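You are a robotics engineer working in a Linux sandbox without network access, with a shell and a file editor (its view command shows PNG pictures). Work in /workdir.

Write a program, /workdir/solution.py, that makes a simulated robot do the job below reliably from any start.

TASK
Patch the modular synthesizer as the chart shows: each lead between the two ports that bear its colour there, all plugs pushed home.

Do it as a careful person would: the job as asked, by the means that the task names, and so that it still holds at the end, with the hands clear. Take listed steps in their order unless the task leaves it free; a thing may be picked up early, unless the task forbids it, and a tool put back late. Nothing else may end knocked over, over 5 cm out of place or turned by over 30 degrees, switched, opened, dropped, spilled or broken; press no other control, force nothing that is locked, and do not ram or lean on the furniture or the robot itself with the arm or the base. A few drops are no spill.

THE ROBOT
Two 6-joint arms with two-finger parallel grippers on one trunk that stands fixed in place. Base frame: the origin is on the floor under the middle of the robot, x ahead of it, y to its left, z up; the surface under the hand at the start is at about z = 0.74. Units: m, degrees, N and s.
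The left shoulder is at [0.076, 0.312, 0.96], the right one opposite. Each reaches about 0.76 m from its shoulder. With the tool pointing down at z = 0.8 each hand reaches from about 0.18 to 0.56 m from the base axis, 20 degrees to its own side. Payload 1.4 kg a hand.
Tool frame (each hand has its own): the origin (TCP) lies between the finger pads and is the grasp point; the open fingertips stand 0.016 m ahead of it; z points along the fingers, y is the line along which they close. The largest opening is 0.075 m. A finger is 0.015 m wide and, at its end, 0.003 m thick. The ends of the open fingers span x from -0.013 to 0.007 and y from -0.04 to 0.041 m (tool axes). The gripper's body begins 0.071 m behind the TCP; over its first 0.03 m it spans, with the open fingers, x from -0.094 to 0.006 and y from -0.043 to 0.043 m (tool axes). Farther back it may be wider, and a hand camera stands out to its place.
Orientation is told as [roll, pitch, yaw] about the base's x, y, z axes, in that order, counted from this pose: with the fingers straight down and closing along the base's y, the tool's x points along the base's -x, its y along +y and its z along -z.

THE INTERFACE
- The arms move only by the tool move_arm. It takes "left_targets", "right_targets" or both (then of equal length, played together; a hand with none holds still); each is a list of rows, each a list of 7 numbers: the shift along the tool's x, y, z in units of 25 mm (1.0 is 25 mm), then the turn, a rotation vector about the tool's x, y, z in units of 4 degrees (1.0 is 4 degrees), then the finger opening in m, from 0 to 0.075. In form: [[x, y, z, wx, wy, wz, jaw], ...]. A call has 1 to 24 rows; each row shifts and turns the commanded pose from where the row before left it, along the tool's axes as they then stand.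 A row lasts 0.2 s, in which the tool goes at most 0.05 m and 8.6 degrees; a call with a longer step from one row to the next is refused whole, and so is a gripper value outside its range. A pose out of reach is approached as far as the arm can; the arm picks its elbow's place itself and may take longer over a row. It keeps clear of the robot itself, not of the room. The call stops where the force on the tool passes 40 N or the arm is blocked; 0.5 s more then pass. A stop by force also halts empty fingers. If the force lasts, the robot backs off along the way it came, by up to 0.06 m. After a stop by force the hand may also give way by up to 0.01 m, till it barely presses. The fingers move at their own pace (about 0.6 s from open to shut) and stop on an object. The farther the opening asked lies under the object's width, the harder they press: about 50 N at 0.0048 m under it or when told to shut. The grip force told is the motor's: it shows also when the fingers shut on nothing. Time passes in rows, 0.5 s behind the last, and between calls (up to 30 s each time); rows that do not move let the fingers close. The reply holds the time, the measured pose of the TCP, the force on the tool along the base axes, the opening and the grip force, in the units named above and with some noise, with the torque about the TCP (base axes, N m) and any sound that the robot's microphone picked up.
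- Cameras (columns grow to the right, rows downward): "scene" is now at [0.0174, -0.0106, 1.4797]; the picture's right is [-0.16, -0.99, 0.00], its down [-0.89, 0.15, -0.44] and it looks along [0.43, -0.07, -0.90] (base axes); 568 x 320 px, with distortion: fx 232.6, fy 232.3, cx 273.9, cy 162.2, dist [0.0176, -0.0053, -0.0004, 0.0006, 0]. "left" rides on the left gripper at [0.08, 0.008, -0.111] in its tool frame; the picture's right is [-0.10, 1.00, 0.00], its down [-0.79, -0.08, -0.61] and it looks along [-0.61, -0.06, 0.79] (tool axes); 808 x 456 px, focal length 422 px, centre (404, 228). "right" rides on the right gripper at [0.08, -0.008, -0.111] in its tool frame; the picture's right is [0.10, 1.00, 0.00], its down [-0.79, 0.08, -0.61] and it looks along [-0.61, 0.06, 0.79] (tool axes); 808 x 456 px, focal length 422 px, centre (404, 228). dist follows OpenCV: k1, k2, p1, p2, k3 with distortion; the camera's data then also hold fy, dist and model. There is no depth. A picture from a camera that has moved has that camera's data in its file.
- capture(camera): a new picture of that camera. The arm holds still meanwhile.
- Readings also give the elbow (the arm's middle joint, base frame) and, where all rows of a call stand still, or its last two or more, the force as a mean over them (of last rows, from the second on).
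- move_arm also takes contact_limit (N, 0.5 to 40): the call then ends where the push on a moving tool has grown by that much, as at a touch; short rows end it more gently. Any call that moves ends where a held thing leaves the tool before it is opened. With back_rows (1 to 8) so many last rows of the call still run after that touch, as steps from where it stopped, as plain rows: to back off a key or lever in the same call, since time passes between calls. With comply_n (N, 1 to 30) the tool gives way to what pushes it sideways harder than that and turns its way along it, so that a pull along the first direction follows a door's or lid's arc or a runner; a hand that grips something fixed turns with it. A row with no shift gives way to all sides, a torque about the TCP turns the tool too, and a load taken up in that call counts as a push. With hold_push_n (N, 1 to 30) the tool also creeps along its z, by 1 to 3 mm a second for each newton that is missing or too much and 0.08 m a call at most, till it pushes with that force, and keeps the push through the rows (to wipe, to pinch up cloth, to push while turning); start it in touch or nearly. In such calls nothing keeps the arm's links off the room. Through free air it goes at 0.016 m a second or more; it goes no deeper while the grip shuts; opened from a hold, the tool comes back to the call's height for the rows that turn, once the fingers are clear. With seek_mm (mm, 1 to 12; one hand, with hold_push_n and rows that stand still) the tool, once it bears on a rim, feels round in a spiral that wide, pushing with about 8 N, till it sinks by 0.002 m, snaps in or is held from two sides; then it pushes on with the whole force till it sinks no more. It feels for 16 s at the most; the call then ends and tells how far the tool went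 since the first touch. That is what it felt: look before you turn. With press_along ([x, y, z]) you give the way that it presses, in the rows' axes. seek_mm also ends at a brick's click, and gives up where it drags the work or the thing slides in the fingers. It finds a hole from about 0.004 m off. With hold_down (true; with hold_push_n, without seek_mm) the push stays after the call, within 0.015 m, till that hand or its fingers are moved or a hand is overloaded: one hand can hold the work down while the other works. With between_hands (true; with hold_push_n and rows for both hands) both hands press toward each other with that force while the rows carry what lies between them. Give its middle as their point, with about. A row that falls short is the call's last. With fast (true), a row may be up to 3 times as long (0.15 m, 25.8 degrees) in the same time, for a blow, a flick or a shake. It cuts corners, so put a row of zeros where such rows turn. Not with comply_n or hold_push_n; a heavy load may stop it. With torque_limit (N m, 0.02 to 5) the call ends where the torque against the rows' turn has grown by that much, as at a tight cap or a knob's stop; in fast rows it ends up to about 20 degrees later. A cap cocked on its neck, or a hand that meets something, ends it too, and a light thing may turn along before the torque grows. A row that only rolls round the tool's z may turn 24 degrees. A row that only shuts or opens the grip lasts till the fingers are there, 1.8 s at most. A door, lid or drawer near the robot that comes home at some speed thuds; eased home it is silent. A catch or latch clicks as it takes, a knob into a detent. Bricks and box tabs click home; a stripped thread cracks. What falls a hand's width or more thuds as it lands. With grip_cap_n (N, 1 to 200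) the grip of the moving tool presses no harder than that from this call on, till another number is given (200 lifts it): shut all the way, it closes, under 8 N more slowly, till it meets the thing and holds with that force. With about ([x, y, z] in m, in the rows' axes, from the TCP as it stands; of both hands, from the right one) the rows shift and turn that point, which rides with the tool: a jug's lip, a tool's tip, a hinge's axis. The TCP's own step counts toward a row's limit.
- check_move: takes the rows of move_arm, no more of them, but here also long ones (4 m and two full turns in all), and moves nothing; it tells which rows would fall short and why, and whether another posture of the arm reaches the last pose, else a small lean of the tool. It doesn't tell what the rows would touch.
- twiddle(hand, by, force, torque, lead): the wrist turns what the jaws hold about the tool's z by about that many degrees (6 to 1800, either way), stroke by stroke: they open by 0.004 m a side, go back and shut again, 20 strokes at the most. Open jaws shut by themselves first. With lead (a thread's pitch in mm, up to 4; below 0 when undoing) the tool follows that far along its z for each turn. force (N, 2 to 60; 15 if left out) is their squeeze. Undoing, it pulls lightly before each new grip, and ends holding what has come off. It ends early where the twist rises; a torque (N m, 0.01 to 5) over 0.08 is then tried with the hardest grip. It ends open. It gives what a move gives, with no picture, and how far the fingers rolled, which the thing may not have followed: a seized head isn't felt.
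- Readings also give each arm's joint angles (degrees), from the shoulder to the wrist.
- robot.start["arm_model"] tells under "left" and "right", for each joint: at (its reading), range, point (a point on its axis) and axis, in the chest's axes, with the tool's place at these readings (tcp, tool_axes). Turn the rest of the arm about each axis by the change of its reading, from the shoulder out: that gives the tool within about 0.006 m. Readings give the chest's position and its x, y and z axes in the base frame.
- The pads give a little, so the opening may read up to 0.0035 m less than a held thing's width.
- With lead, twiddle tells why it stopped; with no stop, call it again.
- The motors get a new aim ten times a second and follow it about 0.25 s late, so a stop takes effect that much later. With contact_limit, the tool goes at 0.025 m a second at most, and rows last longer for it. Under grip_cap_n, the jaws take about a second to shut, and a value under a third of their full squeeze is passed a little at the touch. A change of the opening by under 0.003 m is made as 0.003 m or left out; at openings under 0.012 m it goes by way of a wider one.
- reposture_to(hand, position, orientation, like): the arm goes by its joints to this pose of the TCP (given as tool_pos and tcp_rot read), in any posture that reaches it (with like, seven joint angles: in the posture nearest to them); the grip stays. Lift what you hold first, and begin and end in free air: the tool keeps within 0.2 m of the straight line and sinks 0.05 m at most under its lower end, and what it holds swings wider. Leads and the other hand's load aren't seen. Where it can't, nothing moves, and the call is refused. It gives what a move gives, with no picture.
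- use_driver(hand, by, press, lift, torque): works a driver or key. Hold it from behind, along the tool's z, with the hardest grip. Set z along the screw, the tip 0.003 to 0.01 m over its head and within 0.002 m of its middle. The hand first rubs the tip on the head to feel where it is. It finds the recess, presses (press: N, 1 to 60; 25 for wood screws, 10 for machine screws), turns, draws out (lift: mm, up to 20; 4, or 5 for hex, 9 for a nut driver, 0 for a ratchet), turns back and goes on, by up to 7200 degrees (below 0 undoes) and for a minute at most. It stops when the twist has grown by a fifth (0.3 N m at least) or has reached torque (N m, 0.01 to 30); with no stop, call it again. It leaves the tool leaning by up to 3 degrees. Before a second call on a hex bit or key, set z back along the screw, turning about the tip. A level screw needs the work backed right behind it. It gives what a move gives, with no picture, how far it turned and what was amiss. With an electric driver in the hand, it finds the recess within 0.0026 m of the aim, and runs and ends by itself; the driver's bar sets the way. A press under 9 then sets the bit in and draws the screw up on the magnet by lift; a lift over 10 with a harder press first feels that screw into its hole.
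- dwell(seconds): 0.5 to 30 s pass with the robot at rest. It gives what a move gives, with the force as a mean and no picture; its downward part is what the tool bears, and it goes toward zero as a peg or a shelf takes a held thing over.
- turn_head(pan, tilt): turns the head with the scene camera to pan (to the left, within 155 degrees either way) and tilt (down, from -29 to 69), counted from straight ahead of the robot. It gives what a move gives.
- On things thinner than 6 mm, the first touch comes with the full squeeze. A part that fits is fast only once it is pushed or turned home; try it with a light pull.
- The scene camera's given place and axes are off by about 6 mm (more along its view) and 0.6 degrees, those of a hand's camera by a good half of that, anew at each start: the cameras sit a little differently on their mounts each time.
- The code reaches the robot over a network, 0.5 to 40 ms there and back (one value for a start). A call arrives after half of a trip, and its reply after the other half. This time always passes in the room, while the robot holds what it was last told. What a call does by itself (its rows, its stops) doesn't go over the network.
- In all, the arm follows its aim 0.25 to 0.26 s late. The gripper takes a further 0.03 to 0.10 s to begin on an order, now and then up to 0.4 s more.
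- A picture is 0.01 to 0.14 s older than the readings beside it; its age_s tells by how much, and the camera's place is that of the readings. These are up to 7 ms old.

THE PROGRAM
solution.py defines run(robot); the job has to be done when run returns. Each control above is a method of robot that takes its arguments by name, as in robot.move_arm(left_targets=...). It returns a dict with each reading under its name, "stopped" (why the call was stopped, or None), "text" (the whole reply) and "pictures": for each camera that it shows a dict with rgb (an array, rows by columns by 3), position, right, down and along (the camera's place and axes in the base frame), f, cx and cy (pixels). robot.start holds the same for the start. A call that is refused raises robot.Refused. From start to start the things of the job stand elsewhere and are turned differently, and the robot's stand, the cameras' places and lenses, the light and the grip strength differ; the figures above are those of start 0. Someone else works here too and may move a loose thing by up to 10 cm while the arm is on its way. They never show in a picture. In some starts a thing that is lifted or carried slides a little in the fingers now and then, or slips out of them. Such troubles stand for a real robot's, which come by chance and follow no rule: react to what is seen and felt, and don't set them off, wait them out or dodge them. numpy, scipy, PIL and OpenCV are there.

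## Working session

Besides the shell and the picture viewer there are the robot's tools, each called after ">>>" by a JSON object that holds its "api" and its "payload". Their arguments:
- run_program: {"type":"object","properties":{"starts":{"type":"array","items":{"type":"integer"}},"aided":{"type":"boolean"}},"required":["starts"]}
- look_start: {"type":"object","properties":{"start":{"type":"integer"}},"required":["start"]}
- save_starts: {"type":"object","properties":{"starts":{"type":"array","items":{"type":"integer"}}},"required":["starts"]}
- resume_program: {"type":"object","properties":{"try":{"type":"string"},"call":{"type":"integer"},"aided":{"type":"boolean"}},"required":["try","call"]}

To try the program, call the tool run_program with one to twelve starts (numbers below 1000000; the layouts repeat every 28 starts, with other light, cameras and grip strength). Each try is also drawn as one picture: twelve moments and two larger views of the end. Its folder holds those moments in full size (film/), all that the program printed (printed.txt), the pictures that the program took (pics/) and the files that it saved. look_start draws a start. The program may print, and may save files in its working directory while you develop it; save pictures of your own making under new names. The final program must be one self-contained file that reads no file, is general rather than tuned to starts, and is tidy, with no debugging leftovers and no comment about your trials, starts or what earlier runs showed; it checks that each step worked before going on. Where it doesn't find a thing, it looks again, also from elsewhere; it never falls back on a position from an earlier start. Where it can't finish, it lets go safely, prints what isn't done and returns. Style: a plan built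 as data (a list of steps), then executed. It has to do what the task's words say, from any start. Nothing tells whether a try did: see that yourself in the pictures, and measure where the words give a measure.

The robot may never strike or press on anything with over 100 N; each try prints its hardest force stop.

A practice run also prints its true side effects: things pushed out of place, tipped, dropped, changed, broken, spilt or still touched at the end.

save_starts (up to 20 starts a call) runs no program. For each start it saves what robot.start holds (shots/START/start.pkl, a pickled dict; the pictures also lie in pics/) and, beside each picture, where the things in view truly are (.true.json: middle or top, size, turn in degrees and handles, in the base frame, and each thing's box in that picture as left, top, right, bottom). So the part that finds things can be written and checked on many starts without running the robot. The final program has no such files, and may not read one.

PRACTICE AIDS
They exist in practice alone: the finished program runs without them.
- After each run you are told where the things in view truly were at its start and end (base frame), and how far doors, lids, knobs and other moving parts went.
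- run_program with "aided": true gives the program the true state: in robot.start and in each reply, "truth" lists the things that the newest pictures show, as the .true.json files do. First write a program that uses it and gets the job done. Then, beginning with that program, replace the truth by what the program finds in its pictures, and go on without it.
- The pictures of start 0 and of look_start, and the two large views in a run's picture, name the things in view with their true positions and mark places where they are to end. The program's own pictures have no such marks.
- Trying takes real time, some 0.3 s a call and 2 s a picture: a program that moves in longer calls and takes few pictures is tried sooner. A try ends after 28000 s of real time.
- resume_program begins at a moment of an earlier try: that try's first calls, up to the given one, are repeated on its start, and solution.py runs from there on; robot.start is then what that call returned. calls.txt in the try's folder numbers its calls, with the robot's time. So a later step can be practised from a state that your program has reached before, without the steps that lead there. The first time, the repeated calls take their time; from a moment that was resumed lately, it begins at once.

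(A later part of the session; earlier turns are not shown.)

View /workdir/view/a.png

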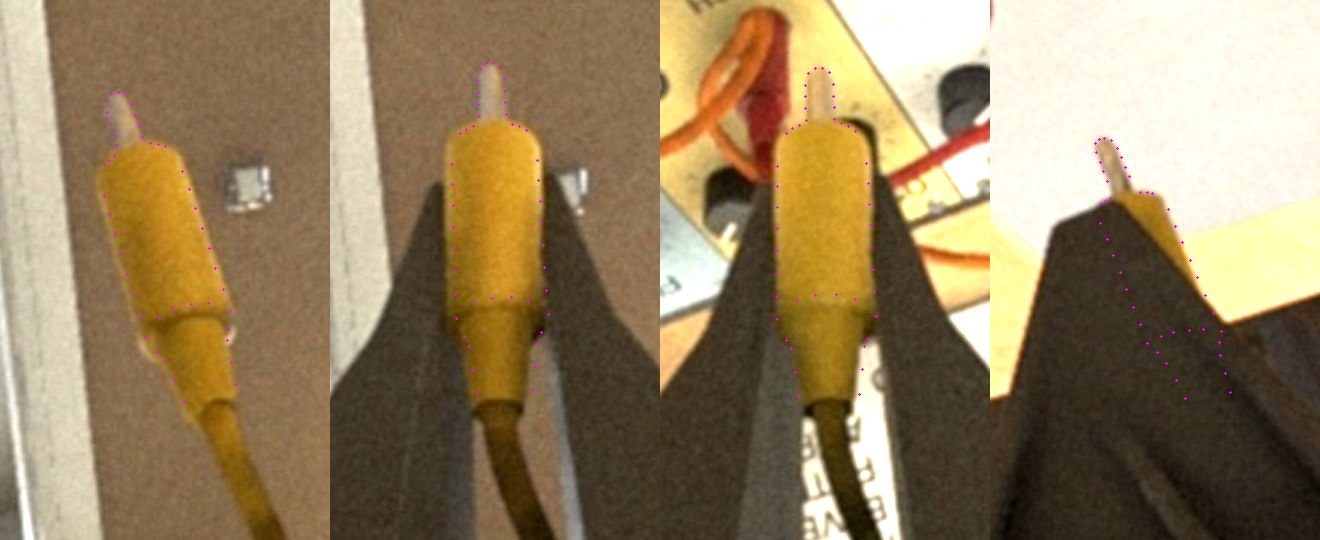

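```bash
cd /workdir && wc -l src/* && cat mk.sh && cat x1.py && cat x2.py && cat sum.sh && cat src/g_job.py
```

```text
  141 src/a_geom.py
  138 src/b_panel.py
  170 src/c_arm.py
  365 src/d_plug.py
   89 src/e_chart.py
  313 src/f_rig.py
  658 src/g_job.py
 1874 total
#!/bin/bash
cat src/*.py dev.py "$@" > solution.py

def run(robot):
    job = restore(robot, '/workdir/runs/059_start599986/ck_291_trouble.pkl'); rig = job.rig; L, R = job.hands
    job.back_off()
    execute(job, Step('patch', job.patch, ('yellow',), 3, True))
    execute(job, Step('take the hands clear', job.finish, (), 3, True))
#!/bin/bash
for d in runs/$1*; do n=$(grep -c "^CHECKPOINT seated" $d/log.txt); c=$(awk '/^=======/{col=$2} /^   cord/{printf "cord:%s:%s ", col, $2} /^TROUBLE/{printf "[%s: %s] ", col, substr($0,9,40)} /PANEL MOVED/{printf "MOVED "} /out of reach, appr/{printf "reach "} /heard: pop/{printf "pop "}' $d/log.txt); f=$(grep "^faults" $d/log.txt | sed 's/np.float..//g' | cut -c1-90 | tr '\n' ' '); echo "$(basename $d) seats=$n taken=$(grep -c '^CHECKPOINT taken' $d/log.txt) wall=$(grep -c '^CHECKPOINT wall' $d/log.txt) nose=$(grep -c 'nose.*False' $d/log.txt) $c $f $(cat $d/printed.txt | head -3)"; done


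# ---------------------------------------------------------------- the job

PICK_SLANT, TAKE_SLANT, SEAT_SLANT = 57.0, 63.0, 16.0
TURNABLE = (-5.0, 74.0)     # slants from which a plug can be turned at the case's wall
HEADINGS = (35, 50, 65, 80, 20)     # of a hand over a port, turned inward from straight ahead; the handiest first
# Places of the hand that watches a plug go in: how far behind the port and beside it (m), and its bearing.
WATCHING = ((0.04, 0.17, 55), (0.04, 0.19, 55), (0.02, 0.17, 60), (0.0, 0.17, 45), (0.0, 0.19, 45), (-0.03, 0.18, 40))
ROCKED = frame(turn(np.radians([0, -8, 0])), (0, 0, 0.018))     # as far as a hand moves from over a port to rock a plug
# Pushes on a plug till it snaps in: the force (N), and the tilts (degrees) toward the camera and sideways.
PUSHES = ((24, 0, 0), (30, 0, 0), (30, -4, 0), (30, 4, 0), (30, 0, 3), (30, 0, -3), (30, -7, 0), (24, 0, 0))


class Job:
    def __init__(self, robot):
        self.rig = Rig(robot)
        self.hands = self.rig.hands
        self.leads = {}         # colour: its two ports, from the chart
        self.seated = {}        # port: colour
        self.inspected = {}     # the same, at the last check
        self.nearest = {}       # colour: the hand that last saw that lead lying loose
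        self.vacant = {}        # hand: how far ahead the lead lay that it last picked up
        self.setbacks = 0       # in the step in work; each one changes the way in which it is tried again

    @property
    def panel(self):
        return self.rig.calibration.panel()

    @property
    def holders(self):
        return [hand for hand in self.hands if hand.held is not None]

    def rest_pose(self, hand):
        return frame(tool_axes(0, -10, 0), (0.27, 0.40 * hand.side, 1.0))

    def rest(self, *hands):
        self.rig.travel({hand: self.rest_pose(hand) for hand in hands or self.hands})

    # ------------------------------------------------------------ getting to know the scene

    def survey(self):
        """Finds the panel and the chart roughly, with the head's camera."""
        rig = self.rig
        for hand in self.hands:
            hand.jaw = OPEN
        rig.move({hand: [frame(tool_axes(0, 0, 0), (0.25, 0.45 * hand.side, 1.02))] for hand in self.hands})
        if self.setbacks:
            rig.call('turn_head', pan=(0, 20, -20)[self.setbacks % 3], tilt=60)
        scene = rig.picture('scene')
        (panel_score, panel), (chart_score, chart) = find_panel_roughly(scene), find_chart(scene)
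        LOG('survey', round(panel_score, 2), round(chart_score, 2))
        if panel_score < 0.4 or chart_score < 0.3:
            raise Trouble('the synthesizer or its chart is not to be seen')
        rig.calibration.place_panel(panel)
        rig.chart = stood_on_table(chart, scene.pose[:3, 3])

    def calibrate(self, hand):
        """Learns from the panel how a hand and its camera truly stand."""
        rig, views, sightings = self.rig, [], 0
        if self.setbacks:
            self.survey()
        for y, distance, bearing, dip in ((0, .28, 0, 56), (-.05, .22, -35, 55), (.06, .2, -80, 62),
                                          (0, .24, -10, 42), (.05, .22, 20, 60)):
            hand.go(hand.aimed_at(apply(self.panel, (0.03, y * hand.side, 0)), distance, bearing * hand.side, dip))
            views.append(hand.look())
            seen = rig.sight_panel(hand, views[-1], None if sightings else find_panel_roughly(views[-1])[1]) is not None
            if seen and not sightings:
                hand.cast = colour_cast(views[-1], self.panel)
            sightings += seen
        LOG('cast', hand.cast, sightings)
        if sightings < 4:
            raise Trouble('the panel is not seen clearly enough')
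        tips = find_finger_tips(views, hand.link.camera, hand.width) or []
        rig.calibration.tips[hand.name] = [(corner, (uv - views[0].c) / views[0].f) for corner, uv in tips]
        rig.calibration.fit()
        hand.calibrated = True
        self.rest(hand)

    def read_chart(self):
        rig, hand = self.rig, self.hands[1 - self.setbacks % 2]
        if self.setbacks > 1:
            scene = rig.picture('scene')
            rig.chart = stood_on_table(find_chart(scene)[1], scene.pose[:3, 3])
        aim, distance = apply(rig.chart, (0.045, 0, 0)), (0.40, 0.44, 0.46, 0.38)[self.setbacks % 4]
        hand.jaw = 0.0
        rig.travel(rig.choose({hand: hand.aimed_at(aim, distance, -12 * hand.side, dip)} for dip in (24, 18, 12)))
        view = hand.look()
        self.rest(hand)
        score, chart = find_chart(view)
        KEEP(rig, view, 'chart')
        leads = read_dots(view, chart) if score > 0.5 else None
        LOG('chart', round(score, 2), leads)
        if not leads:
            raise Trouble('the chart cannot be read')
        self.leads, rig.chart = leads, stood_on_table(chart, view.pose[:3, 3])

    # ------------------------------------------------------------ fetching a lead

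    def level(self, point):
        """The height of a plug's axis if it lies at this place."""
        over_case = box_distance(CASE[:, :2], apply(inverse(self.panel), point)[:2]) < 0
        return PANEL_Z + RADIUS if over_case else TABLE_Z + 0.012

    def loose_plugs(self, view, colour, least=0.5):
        """The plugs of a colour that a picture shows lying about."""
        found = [(score, plug) for score, plug in spot_plugs(view, colour, self.level)
                 if score > 0.4 and not behind_chart(self.rig.chart, view.pose[:3, 3], middle(plug))]
        for score, plug in found: LOG('   plug', colour, round(score, 2), np.round(middle(plug), 4), np.round(plug[1], 2), TRUE(self.rig, colour, plug))
        return [plug for score, plug in found if score > max(least, 0.85 * found[0][0])]

    def vantages(self, colour):
        """Where to look for a lead: at the trays first, then over the whole table."""
        hands = sorted(self.hands, key=lambda hand: hand is not self.nearest.get(colour))
        spots = [(hand, 0.34, 0.315, 90, 88) for hand in hands]
        spots += [(hand, x, y, 0, 78) for y in (0.12, 0.36) for hand in hands for x in (0.40, 0.31, 0.49, 0.23)]
        for hand, x, y, bearing, dip in spots:
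            aim = np.array([x, self.panel[1, 3] + y * hand.side, TABLE_Z + 0.02])
            yield hand, [hand.aimed_at(aim, 0.33, bearing * hand.side, dip - less) for less in (0, 12, 24)]

    def grasps(self, plugs):
        """Ways {hand: pose} to pick up one of these plugs, the handiest first, each with its plug and hold."""
        for slant in (PICK_SLANT, 72, -PICK_SLANT, 90, -90):
            for plug in sorted(plugs, key=lambda p: abs(p[0][0] - 0.35)):
                for hand in sorted(self.hands, key=lambda h: -h.side * plug[0][1]):
                    yield {hand: picking(plug, hold_at(slant))}, plug, hold_at(slant)

    def search(self, colour):
        """Looks for a loose plug that a hand can pick up: (hand, plug, hold)."""
        for hand, poses in self.vantages(colour):
            try:
                hand.jaw = 0.0
                self.rig.travel(self.rig.choose({hand: pose, hand.other: self.rest_pose(hand.other)} for pose in poses))
                view = hand.look()
                for other in set(self.leads) - set(self.seated.values()) - set(self.nearest) - {colour}:
                    if len(self.loose_plugs(view, other)) == 2:
                        self.nearest[other] = hand
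                plugs = self.loose_plugs(view, colour)
                KEEP(self.rig, view, 'loose_' + colour, *plugs)
                ways = list(self.grasps(plugs))
                best = self.rig.choose(({h: lifted(pose, 0.012) for h, pose in way[0].items()} for way in ways),
                                       room=0.001, alone=True, index=True)
            except Trouble as trouble:
                LOG('   search:', trouble)
                continue
            return (*ways[best][0], *ways[best][1:])
        raise Trouble(f'the {colour} lead is not to be found')

    def pick_up(self, colour):
        rig = self.rig
        hand, plug, hold = self.search(colour)
        self.nearest[colour], hand.jaw = hand, (0.028, 0.019)[self.setbacks % 2]
        for height in (0.07, 0.018, 0.018):
            rig.travel({hand: lifted(picking(plug, hold), height), hand.other: self.rest_pose(hand.other)})
            view = hand.look()
            mask_fingers(view, [(hand.pose, hand.width)], middle(plug))
            plugs = self.loose_plugs(view, colour, 0.45)
            KEEP(rig, view, 'loose_' + colour, *plugs)
            if not plugs:
                raise Trouble(f'the {colour} plug is no longer there')
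            before, plug = plug, min(plugs, key=lambda p: np.linalg.norm(middle(p) - middle(plug)))
            if height < 0.05 and np.linalg.norm((middle(plug) - middle(before))[:2]) < 0.008:
                break
        self.vacant[hand] = np.mean([middle(p)[0] for p in plugs])
        grasp = picking(plug, hold)
        hand.go(lifted(grasp, 0.010))
        hand.settle(lifted(grasp, 0.010), 2)
        hand.shift(-UP * 0.024, 0.002, contact_limit=6)
        self.close_on(hand, hold)
        hand.go(*(lifted(grasp, height) for height in (0.03, 0.10, 0.18) if hand.angles(lifted(grasp, height)) is not None))

    def close_on(self, hand, hold):
        hand.grip(0.0, grip_cap_n=200)
        if not 0.0075 < hand.width < 0.0125:
            hand.grip(0.028)
            raise Trouble('the fingers did not close on the plug')
        hand.held = hold

    # ------------------------------------------------------------ getting a plug into each hand

    def hang_pose(self, holder):
        roll = np.radians(-90 if slant_of(holder.held) > -20 else 90) * holder.side
        return frame(tool_axes(0, -60, -30 * holder.side) @ turn(UP * roll), (0.35, 0.15 * holder.side, 1.22))

    def free_end(self, holder, pose):
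        """About where the nose of a lead's free plug hangs."""
        return pose[:3, 3] - pose[:3, :3] @ holder.held[1] * 0.055 + (0.018, 0.012 * holder.side, -0.315)

    def passing(self, holder):
        """Poses in which the hands pass each other between hanging a lead and holding it side by side."""
        side = holder.side
        return {holder: frame(tool_axes(-45 * side, -15, 30 * side), (0.39, 0.30 * side, 1.11)),
                holder.other: frame(tool_axes(0, -50, 50 * side), (0.34, 0.14 * side, 0.95))}

    def take_free_end(self, colour, holder):
        """Lets the lead hang from one hand and takes its other plug with the other."""
        taker, side = holder.other, holder.side
        high = self.hang_pose(holder)
        if gap(holder.pose, high)[0] > 0.02:
            self.rest(taker)
            here = holder.pose[:3, 3]
            raised = [frame(high[:3, :3], (*(here + (high[:3, 3] - here) * share)[:2], max(here[2], 1.13))) for share in (0.2, 0.5, 0.8)]
            holder.go(*[pose for pose in raised if holder.angles(pose, 6.0) is not None][:1], high, step=0.025, ease=True)
        around = self.free_end(holder, holder.pose)
        heading = compass((60, 45, 75)[self.setbacks % 3] * side)
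        try:
            self.catch(colour, taker, (around, -UP), heading)
        except Trouble:
            taker.resync()
            taker.shift(-heading * np.clip((taker.pose[:3, 3] - around) @ heading + 0.1, 0, 0.1), 0.02)
            raise
        CHECKPOINT(self, 'taken')

    def catch(self, colour, hand, plug, heading):
        """Closes in along a heading on a plug that hangs about where it is expected, and grips it."""
        hold = hold_at(TAKE_SLANT, 0.0165, DEEP_PAD)

        def sight(*searches):
            view = hand.look()
            for spread, lean in searches:
                mask_fingers(view, [(hand.pose, hand.width)], middle(plug))
                score, found = find_hanging(view, colour, plug, spread, lean)
                LOG('   hanging', round(score, 2), np.round((found[0] - plug[0]) * 1000, 1), np.round(found[1], 2), np.round((middle(carried(inverse(hand.pose), found)) - middle(hold)) * 1000, 1), TRUE(self.rig, colour, found))
                if score > 0.52:
                    break
            KEEP(self.rig, view, 'hang_' + colour, found)
            if score < 0.47:
                raise Trouble('the hanging plug is not to be seen')
            return found

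        def grasp(short=0.0):
            """The hand stays upright, so that the cord passes between the fingers; the pads right a plug that leans."""
            return gripping((plug[0] - 0.0165 * (plug[1] + UP) - short * heading, -UP), hold, heading)

        hand.jaw = OPEN
        self.rig.travel({hand: lifted(grasp(0.09), 0.02)})
        plug = sight((0.025, 0.15), (0.04, 0.4), (0.04, 0.9))
        hand.jaw = jaw = min(0.04 + 0.05 * np.linalg.norm(plug[1][:2]), OPEN)
        hand.go(grasp(0.045), step=0.015)
        first = plug = sight((0.01, 0.15), (0.02, 0.3))
        hand.go(grasp(0.003), step=0.015)
        for _ in range(8):
            before, plug = plug, sight((0.008, 0.15))
            if np.linalg.norm(middle(plug) - middle(first)) > 0.035:
                break
            if gap(grasp(), hand.pose)[0] > 0.007:
                hand.go(grasp(), step=0.015)
            elif np.linalg.norm(middle(plug) - middle(before)) < 0.007:
                hand.settle(grasp())
                self.close_on(hand, hold)
                view = hand.look()
                mask_fingers(view, [(hand.pose, hand.width)], middle(plug))
                expected = hold_at(slant_of(carried(inverse(hand.pose), plug)), 0.0165, DEEP_PAD)
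                score, hand.held = fit_hold([view], colour, hand.pose, expected, (0.005, 0.005, 8))
                LOG('   caught', round(score, 2), round(slant_of(hand.held), 1), np.round(np.array(grip_of(hand.held)) * 1000, 1))
                KEEP(self.rig, view, 'caught_' + colour, carried(hand.pose, hand.held))
< truncated lines 276-386 >
...rn in the fingers')

    # ------------------------------------------------------------ plugging in

    def over(self, hand, hold, port, heading):
        """The tool pose that has a held plug upright over a port."""
        return gripping((apply(self.panel, PORTS[port]) + UP * 0.024, -UP), hold, compass(-heading * hand.side))

    def has_room(self, hand, over, room=0.006, spare=4.0):
        """Whether a hand can push a plug home from this pose, and rock it."""
        angles = [hand.angles(pose, spare) for pose in (over, lifted(over, -0.03), over @ ROCKED)]
        return all(q is not None and self.rig.clearance({hand: q}, alone=True) >= room for q in angles)

    def station(self, hand, hold, port, headings=HEADINGS):
        """Poses for a hand over a port and for the other hand to watch from the side. With a plug of its own, that one
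        stands farther back if it can, so that the slack cord comes down behind the ports."""
        side, spot = hand.side, apply(self.panel, PORTS[port])
        overs = [(heading, self.over(hand, hold, port, heading)) for heading in headings]
        options = [{hand: over, hand.other: frame(tool_axes(0, -18, bearing * side), spot + (ahead, -apart * side, 0.09))}
                   for heading, over in overs if self.has_room(hand, over, 0.002, 2.0)
                   for ahead, apart, bearing in WATCHING if ahead <= 0.02 or (heading < 60 and hand.other.held is not None)]
        return options[self.rig.choose(({**o, hand: o[hand] @ ROCKED} for o in options), room=0.002, spare=2.0, index=True)]

    def hover(self, colour, hand, port, headings):
        """Brings a held plug over its port. Gives the hand's view there, the port's place and the hand's heading."""
        for _ in range(3):
            station = self.station(hand, hand.held, port, headings)
            rise = np.clip(2 * np.linalg.norm((station[hand] - hand.pose)[:2, 3]), 0.02, 0.08)
            self.rig.move({h: [lifted(pose, rise if h is hand else 0.03), pose] for h, pose in station.items()})
            CHECKPOINT(self, 'over')
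            views, panels, unseen = self.measure(colour, [hand], (0.002, 0.0012, 4), 'seat')
            if unseen or not firmly_held(hand.held, (-10, 41), 0.002):
                raise Trouble('the plug has slid in the fingers')
            spot = apply(panels[hand], PORTS[port])
            error = tip_of(carried(hand.pose, hand.held)) - spot
            LOG('   tip - port', np.round(error * 1000, 1), np.round(carried(hand.pose, hand.held)[1], 2), 'heading', round(np.degrees(np.arctan2(-station[hand][1, 0], -station[hand][0, 0]))), 'ahead', round(station[hand.other][0, 3] - spot[0], 2))
            if np.linalg.norm(error[:2]) < 0.012:
                return views[hand], spot, -station[hand][:3, 0]
        raise Trouble('the plug does not come over its port')

    def seat(self, colour, hand, port):
        for attempt in range(3):
            for sense in (1, -1, 1):
                view, spot, heading = self.hover(colour, hand, port, np.roll(HEADINGS, -attempt))
                aside = cord_across(view, set(self.seated.values()) - {'white'}, apply(self.panel, PORTS[port]))
                if aside is None:
                    break
                self.brush(hand, spot, sense * aside)
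            self.lower_pin(hand, spot, heading)
            if self.push_home(hand, spot, PUSHES if attempt else PUSHES[:4]):
                self.seated[port] = colour
                return self.let_go(hand)
            hand.shift(UP * 0.035, 0.005)
            hand.resync()
        raise Trouble('the plug does not go home')

    def brush(self, hand, spot, way):
        """Brushes a cord off a port with the held plug's pin."""
        for along, height in ((-0.007, 0.008), (-0.007, 0.0015), (0.003, 0.0015), (0.013, 0.0012), (0.009, 0.008)):
            miss = spot + along * way + height * UP - tip_of(carried(hand.pose, hand.held))
            hand.settle(frame(p=miss) @ hand.pose, 2)

    def lower_pin(self, hand, spot, heading):
        """Lowers the pin till it touches; where that is beside the port's mouth, it aims anew."""
        aim = spot - 0.0005 * heading * (1, 1, 0)
        for retry in range(3):
            if retry:
                hand.shift(UP * 0.008)
            for height in (0.007, 0.0025):
                hand.settle(gripping((aim + UP * (PIN + height), -UP), hand.held, heading))
            hand.shift(-UP * (PIN + 0.0045), 0.002, contact_limit=8)
            miss = tip_of(carried(hand.pose, hand.held)) - spot
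            LOG('   nose', round((miss[2] + PIN) * 1000, 1), np.round(miss * 1000, 1))
            if miss[2] < -0.002 or np.linalg.norm(miss[:2]) < 0.0012:
                return
            aim = aim - 0.6 * np.clip(miss, -0.003, 0.003) * (1, 1, 0)

    def push_home(self, hand, spot, pushes=PUSHES):
        """Feels the pin into the port and pushes, rocking the plug if it binds. Tells whether it snapped in."""
        def depth():
            return spot[2] - tip_of(carried(hand.pose, hand.held))[2]

        def push(rows, force, **options):
            down = [float(v) for v in -UP @ hand.pose[:3, :3]]
            hand.send(rows, hold_push_n=force, press_along=down, **options)
            hand.resync()
            self.rig.check_holds()
            LOG('   nose', round((PIN - depth()) * 1000, 1), heard(self.rig.reply, 'snap'))
            return heard(self.rig.reply, 'snap')

        if depth() < 0.0025:
            if push([[0.0] * 7] * 4, PUSHES[0][0], seek_mm=6):
                return True
            if depth() < 0.006:
                return False
        for before, now in zip(pushes[:1] + pushes, pushes):
            _, pitch, lean = np.subtract(now, before) / 4 / 6
            rows = [[0.0] * 7] * 2 + [[0, 0, 0, float(lean), float(pitch), 0, 0]] * 6
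            if push(rows, now[0], about=[float(v) for v in hand.held[0]]):
                return True
            if self.rig.reply['stopped'] or depth() > PIN + 0.009:
                break
        return False

    def let_go(self, hand):
        """Takes the push off a seated plug, opens and draws back."""
        for _ in range(3):
            push = self.rig.reply[hand.name + '_ft_force'][2]
            if push > 10:
                hand.shift(UP * min((push - 3) / 3500, 0.006))
        hand.held = None
        hand.grip(0.02)
        hand.go(hand.pose @ frame(p=(0.004, 0, -0.03)), lifted(hand.pose @ frame(p=(0.03, 0, -0.06)), 0.02))

    def regrip(self, hand, port, height=0.0):
        """Grips the plug that stands in a port, so far from home. Gives the port's place."""
        rig, hold = self.rig, hold_at(self.slants(hand, port)[1], 0.016)
        station = self.station(hand, hold, port)
        heading, hand.jaw = -station[hand][:3, 0], 0.022
        station[hand] = lifted(station[hand] @ frame(p=(0.03, 0, -0.03)), 0.01)
        rig.move({h: [lifted(pose, 0.04), pose] for h, pose in station.items()})
        spot = apply(rig.sight_with_both({h: h.look() for h in self.hands})[hand], PORTS[port])
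        grasp = gripping((spot + UP * height, -UP), hold, heading)
        hand.go(grasp @ frame(p=(0.015, 0, -0.015)), grasp, step=0.01)
        hand.settle(grasp, 2)
        self.close_on(hand, hold)
        return spot

    def unplug(self, hand, port):
        """Draws a lead's one seated plug out again."""
        self.regrip(hand, port)
        del self.seated[port]
        pops = self.rig.pops
        hand.shift(UP * 0.03, 0.003)
        self.rig.pops = pops
        hand.resync()
        hand.go(lifted(hand.pose, 0.06))

    # ------------------------------------------------------------ one lead, whatever has happened to it

    def patch(self, colour):
        ports = self.leads.get(colour, ())
        if self.setbacks == 4 and len(self.holders) == 1 and not set(ports) & set(self.seated):
            self.put_down()
        for _ in range(12):
            done = [port for port in ports if port in self.seated]
            if len(done) == len(ports):
                return
            if done and list(self.seated)[-1] != done[0]:
                raise Trouble('one plug is out, and the cord lies under others')
            if done:
                self.unplug(self.holders[0].other if self.holders else self.hands[ports.index(done[0])], done[0])
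            elif not self.holders:
                self.pick_up(colour)
                CHECKPOINT(self, 'picked')
            elif len(self.holders) == 1:
                self.take_free_end(colour, self.holders[0])
            elif self.ready_both(colour):
                CHECKPOINT(self, 'turned')
                for hand, port in zip(self.hands, ports):
                    self.seat(colour, hand, port)
                    CHECKPOINT(self, 'seated')
        raise Trouble('the plugs cannot be got into a good hold')

    # ------------------------------------------------------------ checking the work

    def doubtful_plugs(self):
        """Looks at the plugs that went in. Gives {port: (score, height)} of those that are not seen to be home."""
        rig, doubtful = self.rig, dict.fromkeys(self.seated, (0.0, 0.0))
        for y, bearing, dip in ((0.06, -10, 50), (0.06, -70, 58), (0.06, 25, 56)):
            for hand in self.hands:
                if not any(PORTS[port][1] * hand.side > 0 for port in doubtful):
                    continue
                aim, hand.jaw = apply(self.panel, (0.035, y * hand.side, 0.01)), 0.0
                rig.travel(rig.choose({hand: hand.aimed_at(aim, 0.25, bearing * hand.side, dip + more),
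                                       hand.other: self.rest_pose(hand.other)} for more in (0, 6, -6, 12)))
                view = hand.look()
                rig.sight_with_both({hand: view})
                KEEP(rig, view, 'end')
                for port in list(doubtful):
                    spot = apply(self.panel, PORTS[port])
                    mask_fingers(view, [(hand.pose, hand.width)], spot)
                    score, height = find_standing(view, self.seated[port], spot)
                    LOG('   standing', port, self.seated[port], round(score, 2), round(height * 1000, 1))
                    doubtful[port] = best_of([doubtful[port], (score, height)])
                    if score > 0.36 and height < 0.0035:
                        del doubtful[port]
        self.rest()
        return doubtful

    def inspect(self):
        """Strikes off a plug that is out and pushes on one that stands proud. One that is only hidden, behind
        others, counts as home by its snap."""
        if self.seated == self.inspected and not (self.rig.pops or self.setbacks):
            return
        doubtful = self.doubtful_plugs()
        LOG('faults', doubtful, self.rig.pops)
        proud = [port for port, (score, _) in doubtful.items() if score > 0.36]
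        for rank, port in enumerate(sorted(set(doubtful) - set(proud), key=doubtful.get)):
            if doubtful[port][0] < 0.15 or rank < self.rig.pops:
                del self.seated[port]
        self.inspected, self.rig.pops = dict(self.seated), 0
        for port in proud:
            hand = self.hands[self.leads[self.seated[port]].index(port)]
            self.push_home(hand, self.regrip(hand, port, doubtful[port][1]))
            self.let_go(hand)
        if proud:
            raise Trouble(f'a {self.seated[proud[0]]} plug stands proud')

    # ------------------------------------------------------------ after trouble

    def back_off(self):
        """Grips firmly what is held, frees the empty fingers and rises clear."""
        for hand in self.hands:
            hand.resync()
            hand.grip(0.0 if hand.held is not None else max(hand.jaw, 0.022), grip_cap_n=200)
        self.rig.move({h: [h.in_reach(lifted(h.pose, np.clip(0.92 - h.pose[2, 3], 0, 0.12)))] for h in self.hands}, step=0.02)

    def put_down(self):
        """Lays what is held on the table beside the case; on the panel if the lead's other end is in."""
        if len(self.holders) == 2:
            self.hand_back(self.hands[1 - self.setbacks % 2])
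        for hand in self.holders:
            self.rest(hand.other)
            if len(self.seated) % 2:
                low = self.facing(0.06)[hand]
            else:
                place = (self.vacant.get(hand, 0.36), self.panel[1, 3] + 0.26 * hand.side, 0.775)
                low = frame(tool_axes(0, -30, 70 * hand.side), place)
                self.rig.travel({hand: frame(p=(0, 0.12 * hand.side, 0.30)) @ low}, step=0.025, ease=True)
            hand.go(low, step=0.02, contact_limit=15)
            hand.held = None
            hand.grip(0.03)
            hand.go(lifted(hand.pose, 0.08))

    def finish(self):
        """Opens the hands and takes them clear of the work."""
        for hand in self.holders:
            hand.held = None
            hand.grip(0.03)
        for hands in ([self.hands], [self.hands[:1], self.hands[1:]], [self.hands[1:], self.hands[:1]])[self.setbacks]:
            self.rest(*hands)


# ---------------------------------------------------------------- the plan

Step = namedtuple('Step', 'name action arguments tries vital')


def make_plan(job):
    """The steps in their order. The second round of patching has work only where the first has left some."""
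    preparation = [Step('find the synthesizer', job.survey, (), 4, True),
                   *(Step(f'gauge the {hand.name} arm', job.calibrate, (hand,), 3, True) for hand in job.hands[::-1]),
                   Step('read the chart', job.read_chart, (), 6, True)]
    patching = [*(Step(f'patch the {colour} lead', job.patch, (colour,), 7, False) for colour in LEAD_HUES),
                Step('check that the plugs are home', job.inspect, (), 3, False)]
    return preparation + patching + patching


def attempt(action, *arguments):
    """Carries out an action. Gives the trouble that ended it, or None."""
    try:
        action(*arguments)
    except Trouble as trouble:
        LOG('TROUBLE', trouble)
        return trouble
    return None


def execute(job, step):
    """Tries a step till it has worked. Tells whether it has."""
    LOG('=======', step.arguments[0] if step.action == job.patch else step.name)
    for job.setbacks in range(step.tries):
        trouble = attempt(step.action, *step.arguments)
        if trouble is None:
            CHECKPOINT(job, 'done')
            return True
        DEV_TROUBLE(job)
        attempt(job.back_off)
    print(f'Could not {step.name}: {trouble}.')
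    return False


def run(robot):
    job = Job(Counted(robot))
    for step in make_plan(job):
        if not execute(job, step) and (step.vital or not execute(job, Step('put the lead down', job.put_down, (), 3, True))):
            break
    execute(job, Step('take the hands clear', job.finish, (), 3, True))
    left = [colour for colour, ports in job.leads.items() if not set(ports) <= set(job.seated)]
    if left or not job.leads:
        print('Not patched:', ', '.join(left) or 'any lead')
```

```bash
cd /workdir && cat src/d_plug.py
```

```text
# ---------------------------------------------------------------- plugs in pictures
# A plug is a pair (nose, way): the middle of the barrel's front face and the unit vector toward the pin's tip.
# A pair of arrays of them is a batch of guesses.

PIN, BARREL, RADIUS, PIN_RADIUS = 0.0138, 0.0252, 0.0053, 0.00175

# Hues are (log red/green, log green/blue) beside neutral grey, in full light and in shade.
LEAD_HUES = {'red': ((0.75, 0.02), (1.40, 0.30)), 'orange': ((0.47, 0.62), (0.70, 1.40)),
             'yellow': ((0.13, 0.88), (0.28, 1.50)), 'green': ((-0.45, 0.44), (-0.65, 0.85)),
             'blue': ((-0.29, -0.35), (-0.60, -0.50)), 'purple': ((0.27, -0.46), (0.50, -0.50)),
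             'white': ((-0.01, 0.01), (0.09, 0.16))}
OTHER_HUES = {'wood': ((0.21, 0.38), (0.31, 0.56)), 'cheek': ((0.33, 0.20), (0.42, 0.26)),
              'oscillator': ((0.10, 0.47), (0.13, 0.62)), 'filter': ((-0.11, -0.05), (-0.14, -0.04)),
              'envelope': ((-0.07, 0.17), (-0.09, 0.26)), 'amplifier': ((0.16, 0.10), (0.24, 0.16)),
              'cloth': ((-0.50, 0.05), (-0.80, 0.10))}
GLARE = {'white': 0.0045, 'yellow': 0.0017, 'green': 0.001}     # light plugs look larger, and so this much nearer (m)


def middle(plug):
    return plug[0] - plug[1] * BARREL / 2


def tip_of(plug):
    return plug[0] + plug[1] * PIN


def carried(T, plug):
    return apply(T, plug[0]), plug[1] @ T[:3, :3].T


def hues(rgb):
    logs = np.log(np.asarray(rgb, np.float32) + 4)
    return logs[..., :2] - logs[..., 1:]


def likeness(view, colour):
    """How much each pixel looks like a lead of this colour, from 0 to 1."""
    if colour not in view.maps:
        rgb = cv2.GaussianBlur(view.rgb.astype(np.float32), (0, 0), 0.7)
        hue = hues(rgb) - view.cast

        def distance(ends):
            lit, span = np.float32(ends[0]), np.float32(np.subtract(*ends[::-1]))
            a, b = hue[..., 0] - lit[0], hue[..., 1] - lit[1]
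            share = np.clip((a * span[0] + b * span[1]) / (span @ span), 0, 1)
            return cv2.magnitude(a - share * span[0], b - share * span[1])

        others = {**LEAD_HUES, **OTHER_HUES}
        near = distance(others.pop(colour))
        rival = np.min([distance(ends) for ends in others.values()], 0)
        like = np.clip(0.5 + 1.5 * (rival - near) / (rival + near + 0.06), 0, 1)
        view.maps[colour] = like * np.clip((rgb.max(2) - 20) / 20, 0, 1)
    return view.maps[colour]


def edge_field(view):
    """For each pixel, how clear an edge is there, as a vector at twice the angle of its normal."""
    if 'edges' not in view.maps:
        rgb = cv2.GaussianBlur(view.rgb.astype(np.float32), (0, 0), 0.7)
        gx, gy = (cv2.Scharr(rgb, -1, *order) / 32 for order in ((1, 0), (0, 1)))
        xx, yy, xy = (gx * gx).mean(2), (gy * gy).mean(2), (gx * gy).mean(2)
        size = np.sqrt(xx + yy) + 1e-3
        usual = 1.2 * cv2.GaussianBlur(size, (0, 0), 3) + 0.025 * (cv2.GaussianBlur(view.gray, (0, 0), 4) + 30) + size / 2
        view.maps['edges'] = np.dstack([xx - yy, 2 * xy]) / (size * usual)[..., None]
    return view.maps['edges']


def colour_cast(view, panel):
    """The camera's colour cast, from the tints of the panel's modules."""
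    offs = []
    for k, name in ((2, 'filter'), (3, 'envelope'), (4, 'amplifier')):
        spots = [(x, (4 - 2 * k) * PORT_PITCH + y, 0)
                 for x in (0.011, 0.014, 0.05, 0.054) for y in (-0.025, -0.004, 0.004, 0.025)]
        offs.append(np.median(hues(sample(view.rgb, view.project(apply(panel, spots)))), 0) - OTHER_HUES[name][0])
    return np.median(offs, 0).astype(np.float32)


def outline_table():
    """Points round a plug's outline: places, tangents, weights, and whether they border its coloured body. The axes
    are: along the plug, across the line of sight, to the rim's foremost point, to its nearest, and forward as seen."""
    along, across, foremost, nearest, forward = np.eye(5)
    rows = []

    def arc(centre, radius, toward, angles, weight, on_body):
        for a in np.radians(np.r_[angles, np.negative(angles)]):
            rows.append((centre * along + radius * (np.sin(a) * across + np.cos(a) * toward),
                         np.cos(a) * across - np.sin(a) * toward, weight, on_body))

    for side in (1, -1):
        rows += [(-s * along + side * RADIUS * across, -side * along, 0.7, 1) for s in np.arange(0.002, BARREL, 0.0032)]
        rows += [(-(BARREL + s) * along + side * (0.0042 - 0.12 * s) * across, -side * along - 0.12 * across, 0.7, 1)
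                 for s in (0.003, 0.006, 0.009)]
        rows += [(s * along + side * PIN_RADIUS * across, -side * along, 0.9, 0) for s in (0.0055, 0.0075, 0.0095, 0.0115)]
    arc(0, RADIUS, foremost, (27, 38, 50), 1.3, 1)
    arc(-BARREL, RADIUS, foremost, (122,), 1.5, 1)
    arc(-BARREL, RADIUS, nearest, (12, 35), 1.0, 0)
    arc(PIN - PIN_RADIUS, PIN_RADIUS, forward, (15, 50), 1.2, 0)
    return (np.float32(column) for column in zip(*rows))


PLACES, TANGENTS, WEIGHTS, ON_BODY = outline_table()


def outlines(view, guesses):
    """The outlines of guessed plugs in a hand's picture: pixels, outward normals, and pixels per metre."""
    nose, way = (np.float32(part) for part in carried(inverse(view.pose), guesses))
    sight = unit(nose)
    facing = (way * sight).sum(1, keepdims=True)
    nearest = unit(facing * way - sight)
    axes = np.stack([way, unit(np.cross(way, sight)), np.where(facing < 0, -nearest, nearest), nearest,
                     unit(way - facing * sight)], 1)
    points, tangents = nose[:, None] + PLACES @ axes, TANGENTS @ axes
    depths = np.maximum(points[..., 2:], 0.02)
    xy = points[..., :2] / depths
    normals = unit((tangents[..., :2] - xy * tangents[..., 2:])[..., ::-1] * np.float32([-1, 1]))
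    return xy * np.float32(view.f) + np.float32(view.c), normals, np.float32(view.f[0]) / depths


def agreement(view, colour, guesses):
    """How the picture bears out guessed plugs: the sums of (edges, their weights, colour, its weights)."""
    uv, normals, scale = outlines(view, guesses)
    free = sample(view.free, uv) * WEIGHTS
    field, like = sample(edge_field(view), uv), likeness(view, colour)
    nx, ny = normals[..., 0], normals[..., 1]
    edges = field[..., 0] * (nx * nx - ny * ny) + field[..., 1] * 2 * nx * ny
    tint = sample(like, uv - normals * (scale * 0.0008 + 2.5)) - 0.6 * sample(like, uv + normals * (scale * 0.0008 + 1))
    return np.array([(edges * free).sum(1), free.sum(1), (tint * free) @ ON_BODY, free @ ON_BODY])


def plug_scores(views, colour, guesses):
    """How well guessed plugs agree with the pictures, up to about 1."""
    edges, edge_weights, tint, tint_weights = sum(agreement(view, colour, guesses) for view in views)
    return 0.65 * edges / (edge_weights + 4) + 0.45 * tint / (tint_weights + 4)


def plug_score(view, colour, plug):
    return plug_scores([view], colour, (plug[0][None], plug[1][None]))[0]


def scatter(plug, shifts, tilts, count, seed=0):
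    """Guesses round a plug, the first being the plug itself. The rows of shifts and tilts are standard deviations."""
    draws = np.random.default_rng(seed).normal(size=(2, count, 3))
    draws[:, 0] = 0
    ways = unit(plug[1] + draws[1] @ tilts)
    return middle(plug) + draws[0] @ shifts + ways * BARREL / 2, ways


def pick(guesses, k):
    return guesses[0][k], guesses[1][k]


def climb(merit, plug, shifts, tilts, rounds=7, count=150):
    """Improves a plug by ever closer guesses round it: (merit, plug)."""
    for k in range(rounds):
        guesses = scatter(plug, shifts * 0.72 ** k, tilts * 0.72 ** k, count, k)
        merits = merit(guesses)
        plug = pick(guesses, merits.argmax())
    return merits.max(), plug


def front_runners(merits, guesses, count, apart):
    """The best guesses whose ends lie apart from each other."""
    ends, merits = np.c_[tip_of(guesses), guesses[0] - guesses[1] * BARREL], merits.copy()
    for _ in range(count):
        k = merits.argmax()
        yield pick(guesses, k)
        merits[np.linalg.norm(ends - ends[k], axis=1) < apart] = -np.inf


def best_of(results):
    return max(results, key=lambda result: result[0])


def sight_axes(view, plug):
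    """Unit vectors across the plug as the camera sees it, along it, and away from the camera."""
    away = unit(middle(plug) - view.pose[:3, 3])
    across = unit(np.cross(plug[1], away))
    return np.array([across, np.cross(away, across), away])


def spot_plugs(view, colour, level):
    """Likely plugs of a colour, taken to lie at about the height level(point): a list of (score, plug), best first."""
    if colour == 'white':
        pale = view.rgb.min(2)
        view.maps[colour] = likeness(view, colour) * np.float32(np.clip(4 * pale.astype(float) / (cv2.medianBlur(pale, 121) + 5.0) - 4.3, 0, 1))
    thickness = cv2.distanceTransform(np.uint8(likeness(view, colour) > 0.5), cv2.DIST_L2, 5)
    headings, shifts = np.mgrid[0:2 * np.pi:np.pi / 36, 0.004:0.0221:0.0015].reshape(2, -1)
    ways = np.c_[np.cos(headings), np.sin(headings), 0 * headings]
    found = []
    for _ in range(40):
        _, depth, _, uv = cv2.minMaxLoc(thickness)
        if depth < 2.5:
            break
        cv2.circle(thickness, uv, int(max(depth * 1.5, 3)), 0, -1)
        point = view.on_level(uv, level(view.on_level(uv, PANEL_Z)))
        distance = apply(inverse(view.pose), point)[2]
        if distance < 0.05 or not 0.5 < depth * distance / (view.f[0] * RADIUS) < 1.7:
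            continue

        def merit(guesses):
            off_level = ((middle(guesses)[:, 2] - point[2]) / 0.004) ** 2 + (guesses[1][:, 2] / 0.1) ** 2
            return plug_scores([view], colour, guesses) - 0.01 * off_level

        guesses = point + shifts[:, None] * ways, ways
        merits = merit(guesses)
        if merits.max() > 0.28:
            plug = pick(guesses, merits.argmax())
            found.append(climb(merit, plug, sight_axes(view, plug) * [[0.0006], [0.0012], [0.002]], np.diag([0.05, 0.05, 0.02])))
    distinct = []
    for score, plug in sorted(found, key=lambda item: -item[0]):
        if all(np.linalg.norm(middle(plug) - middle(other)) > 0.016 for _, other in distinct):
            distinct.append((score, plug))
    return distinct


def find_hanging(view, colour, expected, spread, lean):
    """The best hanging plug within about a spread (m) and a lean of an expected one: (score, plug). Its size tells
    how far off it is. A lean along the line of sight counts only where it fits clearly better."""
    centre, across = middle(expected), sight_axes(view, (expected[0], -UP))[0]
    way = unit(across * (across @ expected[1]) + UP * expected[1][2])

    def merit(guesses):
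        doubts = np.c_[(middle(guesses) - centre) / spread, (guesses[1] - way) / lean]
        return plug_scores([view], colour, guesses) - 0.02 * np.linalg.norm(doubts, axis=1)

    start = centre + way * BARREL / 2, way
    axes = sight_axes(view, start)
    guesses = scatter(start, axes * spread * [[1.2], [0.7], [0.7]], axes * [[lean], [0], [0]], int(1e6 * spread))

    def refine(worth, plug, tip=0.0):
        axes = sight_axes(view, plug)
        tipped = unit(plug[1] + tip * axes[2])
        return climb(worth, (middle(plug) + tipped * BARREL / 2, tipped),
                     axes * [[0.001], [0.0015], [0.008]], axes * [[0.05], [0], [0.1]], 9)

    score, plug = best_of(refine(merit, plug) for plug in front_runners(merit(guesses), guesses, 8, 0.005))
    clearer, tipped = best_of(refine(partial(plug_scores, [view], colour), plug, tip) for tip in (-0.8, 0.5, 1.0))
    gain = clearer - plug_score(view, colour, plug)
    if gain > 0.045:
        score, plug = score + gain, tipped
    return score, (plug[0] + sight_axes(view, plug)[2] * GLARE.get(colour, 0.0), plug[1])


def find_standing(view, colour, spot):
    """The best plug that stands in the port at a spot: (score, how far it is from home)."""
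    heights = np.arange(-0.001, 0.0105, 0.0005)
    scores = plug_scores([view], colour, (spot + np.outer(heights, UP), np.tile(-UP, (len(heights), 1))))
    scores -= 12 * np.abs(heights)
    return scores.max(), heights[scores.argmax()]


def cord_across(view, colours, spot):
    """The way in which to brush a cord of these colours off the port at a spot; None if none lies there."""
    offsets = Sheet(-0.009, 0.009, -0.009, 0.009, 0.0005).points.reshape(-1, 3)
    offsets = offsets[np.linalg.norm(offsets, axis=1) < 0.009]
    uv = view.project(spot + offsets + UP * 0.002)
    covered = [offsets[sample(likeness(view, colour) * view.free, uv) > 0.7, :2] for colour in colours]
    cord = max(covered, key=len, default=[])
    if len(cord) > 30: LOG('   cord', len(cord))
    if len(cord) < 80:
        return None
    across = np.linalg.eigh(np.cov(cord.T))[1][:, 0]
    return np.r_[across * np.copysign(1, across @ cord.mean(0)), 0]


def mask_fingers(view, hands, point):
    """Notes where the hands (tool pose, opening) hide from the camera what lies as far off as the point."""
    grid = np.stack(np.meshgrid(*(np.arange(0, n, 2) for n in view.size)), -1) + 0.5
    near = np.linalg.norm(grid - view.project(point), axis=2) < 130
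    eye = view.pose[:3, 3]
    points = eye + view.rays(grid[near]) * apply(inverse(view.pose), point)[2]
    hidden = np.zeros(near.shape, bool)
    for tool, opening in hands:
        start, local = apply(inverse(tool), eye), apply(inverse(tool), points)
        x, y, z = np.float32(local[:, None] + np.linspace(0, 0.9, 40)[:, None] ** 2 * (start - local)[:, None]).T
        back, out = 0.017 - z, np.abs(y) - opening / 2
        finger = (back > 0) & (back < 0.09) & (x < 0.008) & (x > -0.008 - 0.55 * back) & (out > -0.001)
        body = (back > 0.08) & (back < 0.2) & (x < 0.012) & (x > -0.095) & (out < 0.045)
        hidden[near] |= (finger & (out < 0.005 + 0.33 * back) | body).any(0)
    view.free = view.frame_mask() * cv2.resize(np.float32(~hidden), tuple(view.size))


# ---------------------------------------------------------------- plugs in the fingers
# A hold is a plug in the tool frame. Its slant is the angle from the fingers' direction toward the hand's camera.

PAD = np.array([-0.004, 0.0, 0.012])        # the middle of the pads' contact with a plug that was picked off a surface
DEEP_PAD = np.array([-0.0034, 0.0, 0.0098])     # the same for a plug that was taken in the air


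def hold_at(slant, ahead=0.015, pad=PAD):
    way = np.array([np.sin(np.radians(slant)), 0, np.cos(np.radians(slant))])
    return pad + way * ahead, way


def slant_of(hold):
    return np.degrees(np.arctan2(hold[1][0], hold[1][2]))


def grip_of(hold):
    """How far the nose stands ahead of the pads' middle, and how far the plug's axis passes outside of it."""
    offset = hold[0] - PAD
    return offset @ hold[1], offset @ (-hold[1][2], 0, hold[1][0])


def firmly_held(hold, slants, leeway=0.0):
    ahead, outside = grip_of(hold)
    return (slants[0] <= slant_of(hold) <= slants[1]
            and abs(ahead - 0.0165) < 0.0065 + leeway and abs(outside + 0.002) < 0.0085 + leeway)


def swivelled(hold, slant):
    """The hold after the plug has turned between the pads to this slant."""
    ahead = grip_of(hold)[0]
    return hold_at(slant, ahead, hold[0] - hold[1] * ahead)


def fit_hold(views, colour, tool, hold, spread):
    """The hold that the views show, within spreads (m along the plug, m across it, degrees) of an expected one: (score, hold)."""
    axes = np.array([hold[1], (0, 1, 0), np.cross(hold[1], (0, 1, 0))])
    slides, swings = np.array([spread[0], 0.0007, spread[1]]), np.array([1, 0.015, np.radians(spread[2])])

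    def merit(holds):
        doubts = np.c_[(middle(holds) - middle(hold) * (1, 0, 1)) @ axes.T / slides,
                       (holds[1] - hold[1] * (1, 0, 1)) @ axes.T / swings]
        return plug_scores(views, colour, carried(tool, holds)) - 0.03 * np.linalg.norm(doubts, axis=1)

    guesses = scatter(hold, axes * (slides * (1.3, 0.4, 1.3))[:, None], axes * (swings * (0, 0, 1.3))[:, None], 6000)
    return best_of(climb(merit, start, np.diag([0.0007, 0.0004, 0.0007]), np.diag([0.04, 0.01, 0.04]))
                   for start in front_runners(merit(guesses), guesses, 5, 0.003))


def track_hold(own, other, colour, tool, hold, spread):
    """The hold as the views of the hand itself and of the other hand show it, or None if the plug is not seen. A
    change beyond the spread counts only where both views bear it out."""
    def fit(views, widths):
        found = fit_hold(views, colour, tool, hold, widths)[1]
        scores = [plug_score(view, colour, carried(tool, found)) for view in (own, other)]
        LOG('     fit', len(views), widths, np.round(scores, 2))
        return found, scores

    near, scores = fit([own, other], spread)
    if min(scores) < 0.48:
        far, far_scores = fit([own, other], (0.007, 0.004, 22))
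        if min(far_scores) > max(0.38, min(scores) + 0.05) and far_scores[0] > scores[0] - 0.03:
            return far
    if scores[1] < 0.3:
        near, scores = fit([own], spread)
    return near if scores[0] > 0.36 or scores[1] > 0.42 or min(scores) > 0.33 else None


def gripping(plug, hold, heading):
    """The tool pose that has the plug in this hold, with the fingers pointing as nearly along heading as can be."""
    def axes(way, toward):
        side = unit(np.cross(way, toward))
        return np.c_[way, side, np.cross(way, side)]

    R = axes(plug[1], heading) @ axes(hold[1], (-hold[1][2], 0, hold[1][0])).T
    return frame(R, plug[0] - R @ hold[0])


def picking(plug, hold):
    """The tool pose that picks up a lying plug in this hold."""
    return gripping((plug[0], unit(plug[1] * (1, 1, 0))), hold, -UP * np.sign(hold[1][0]))
```

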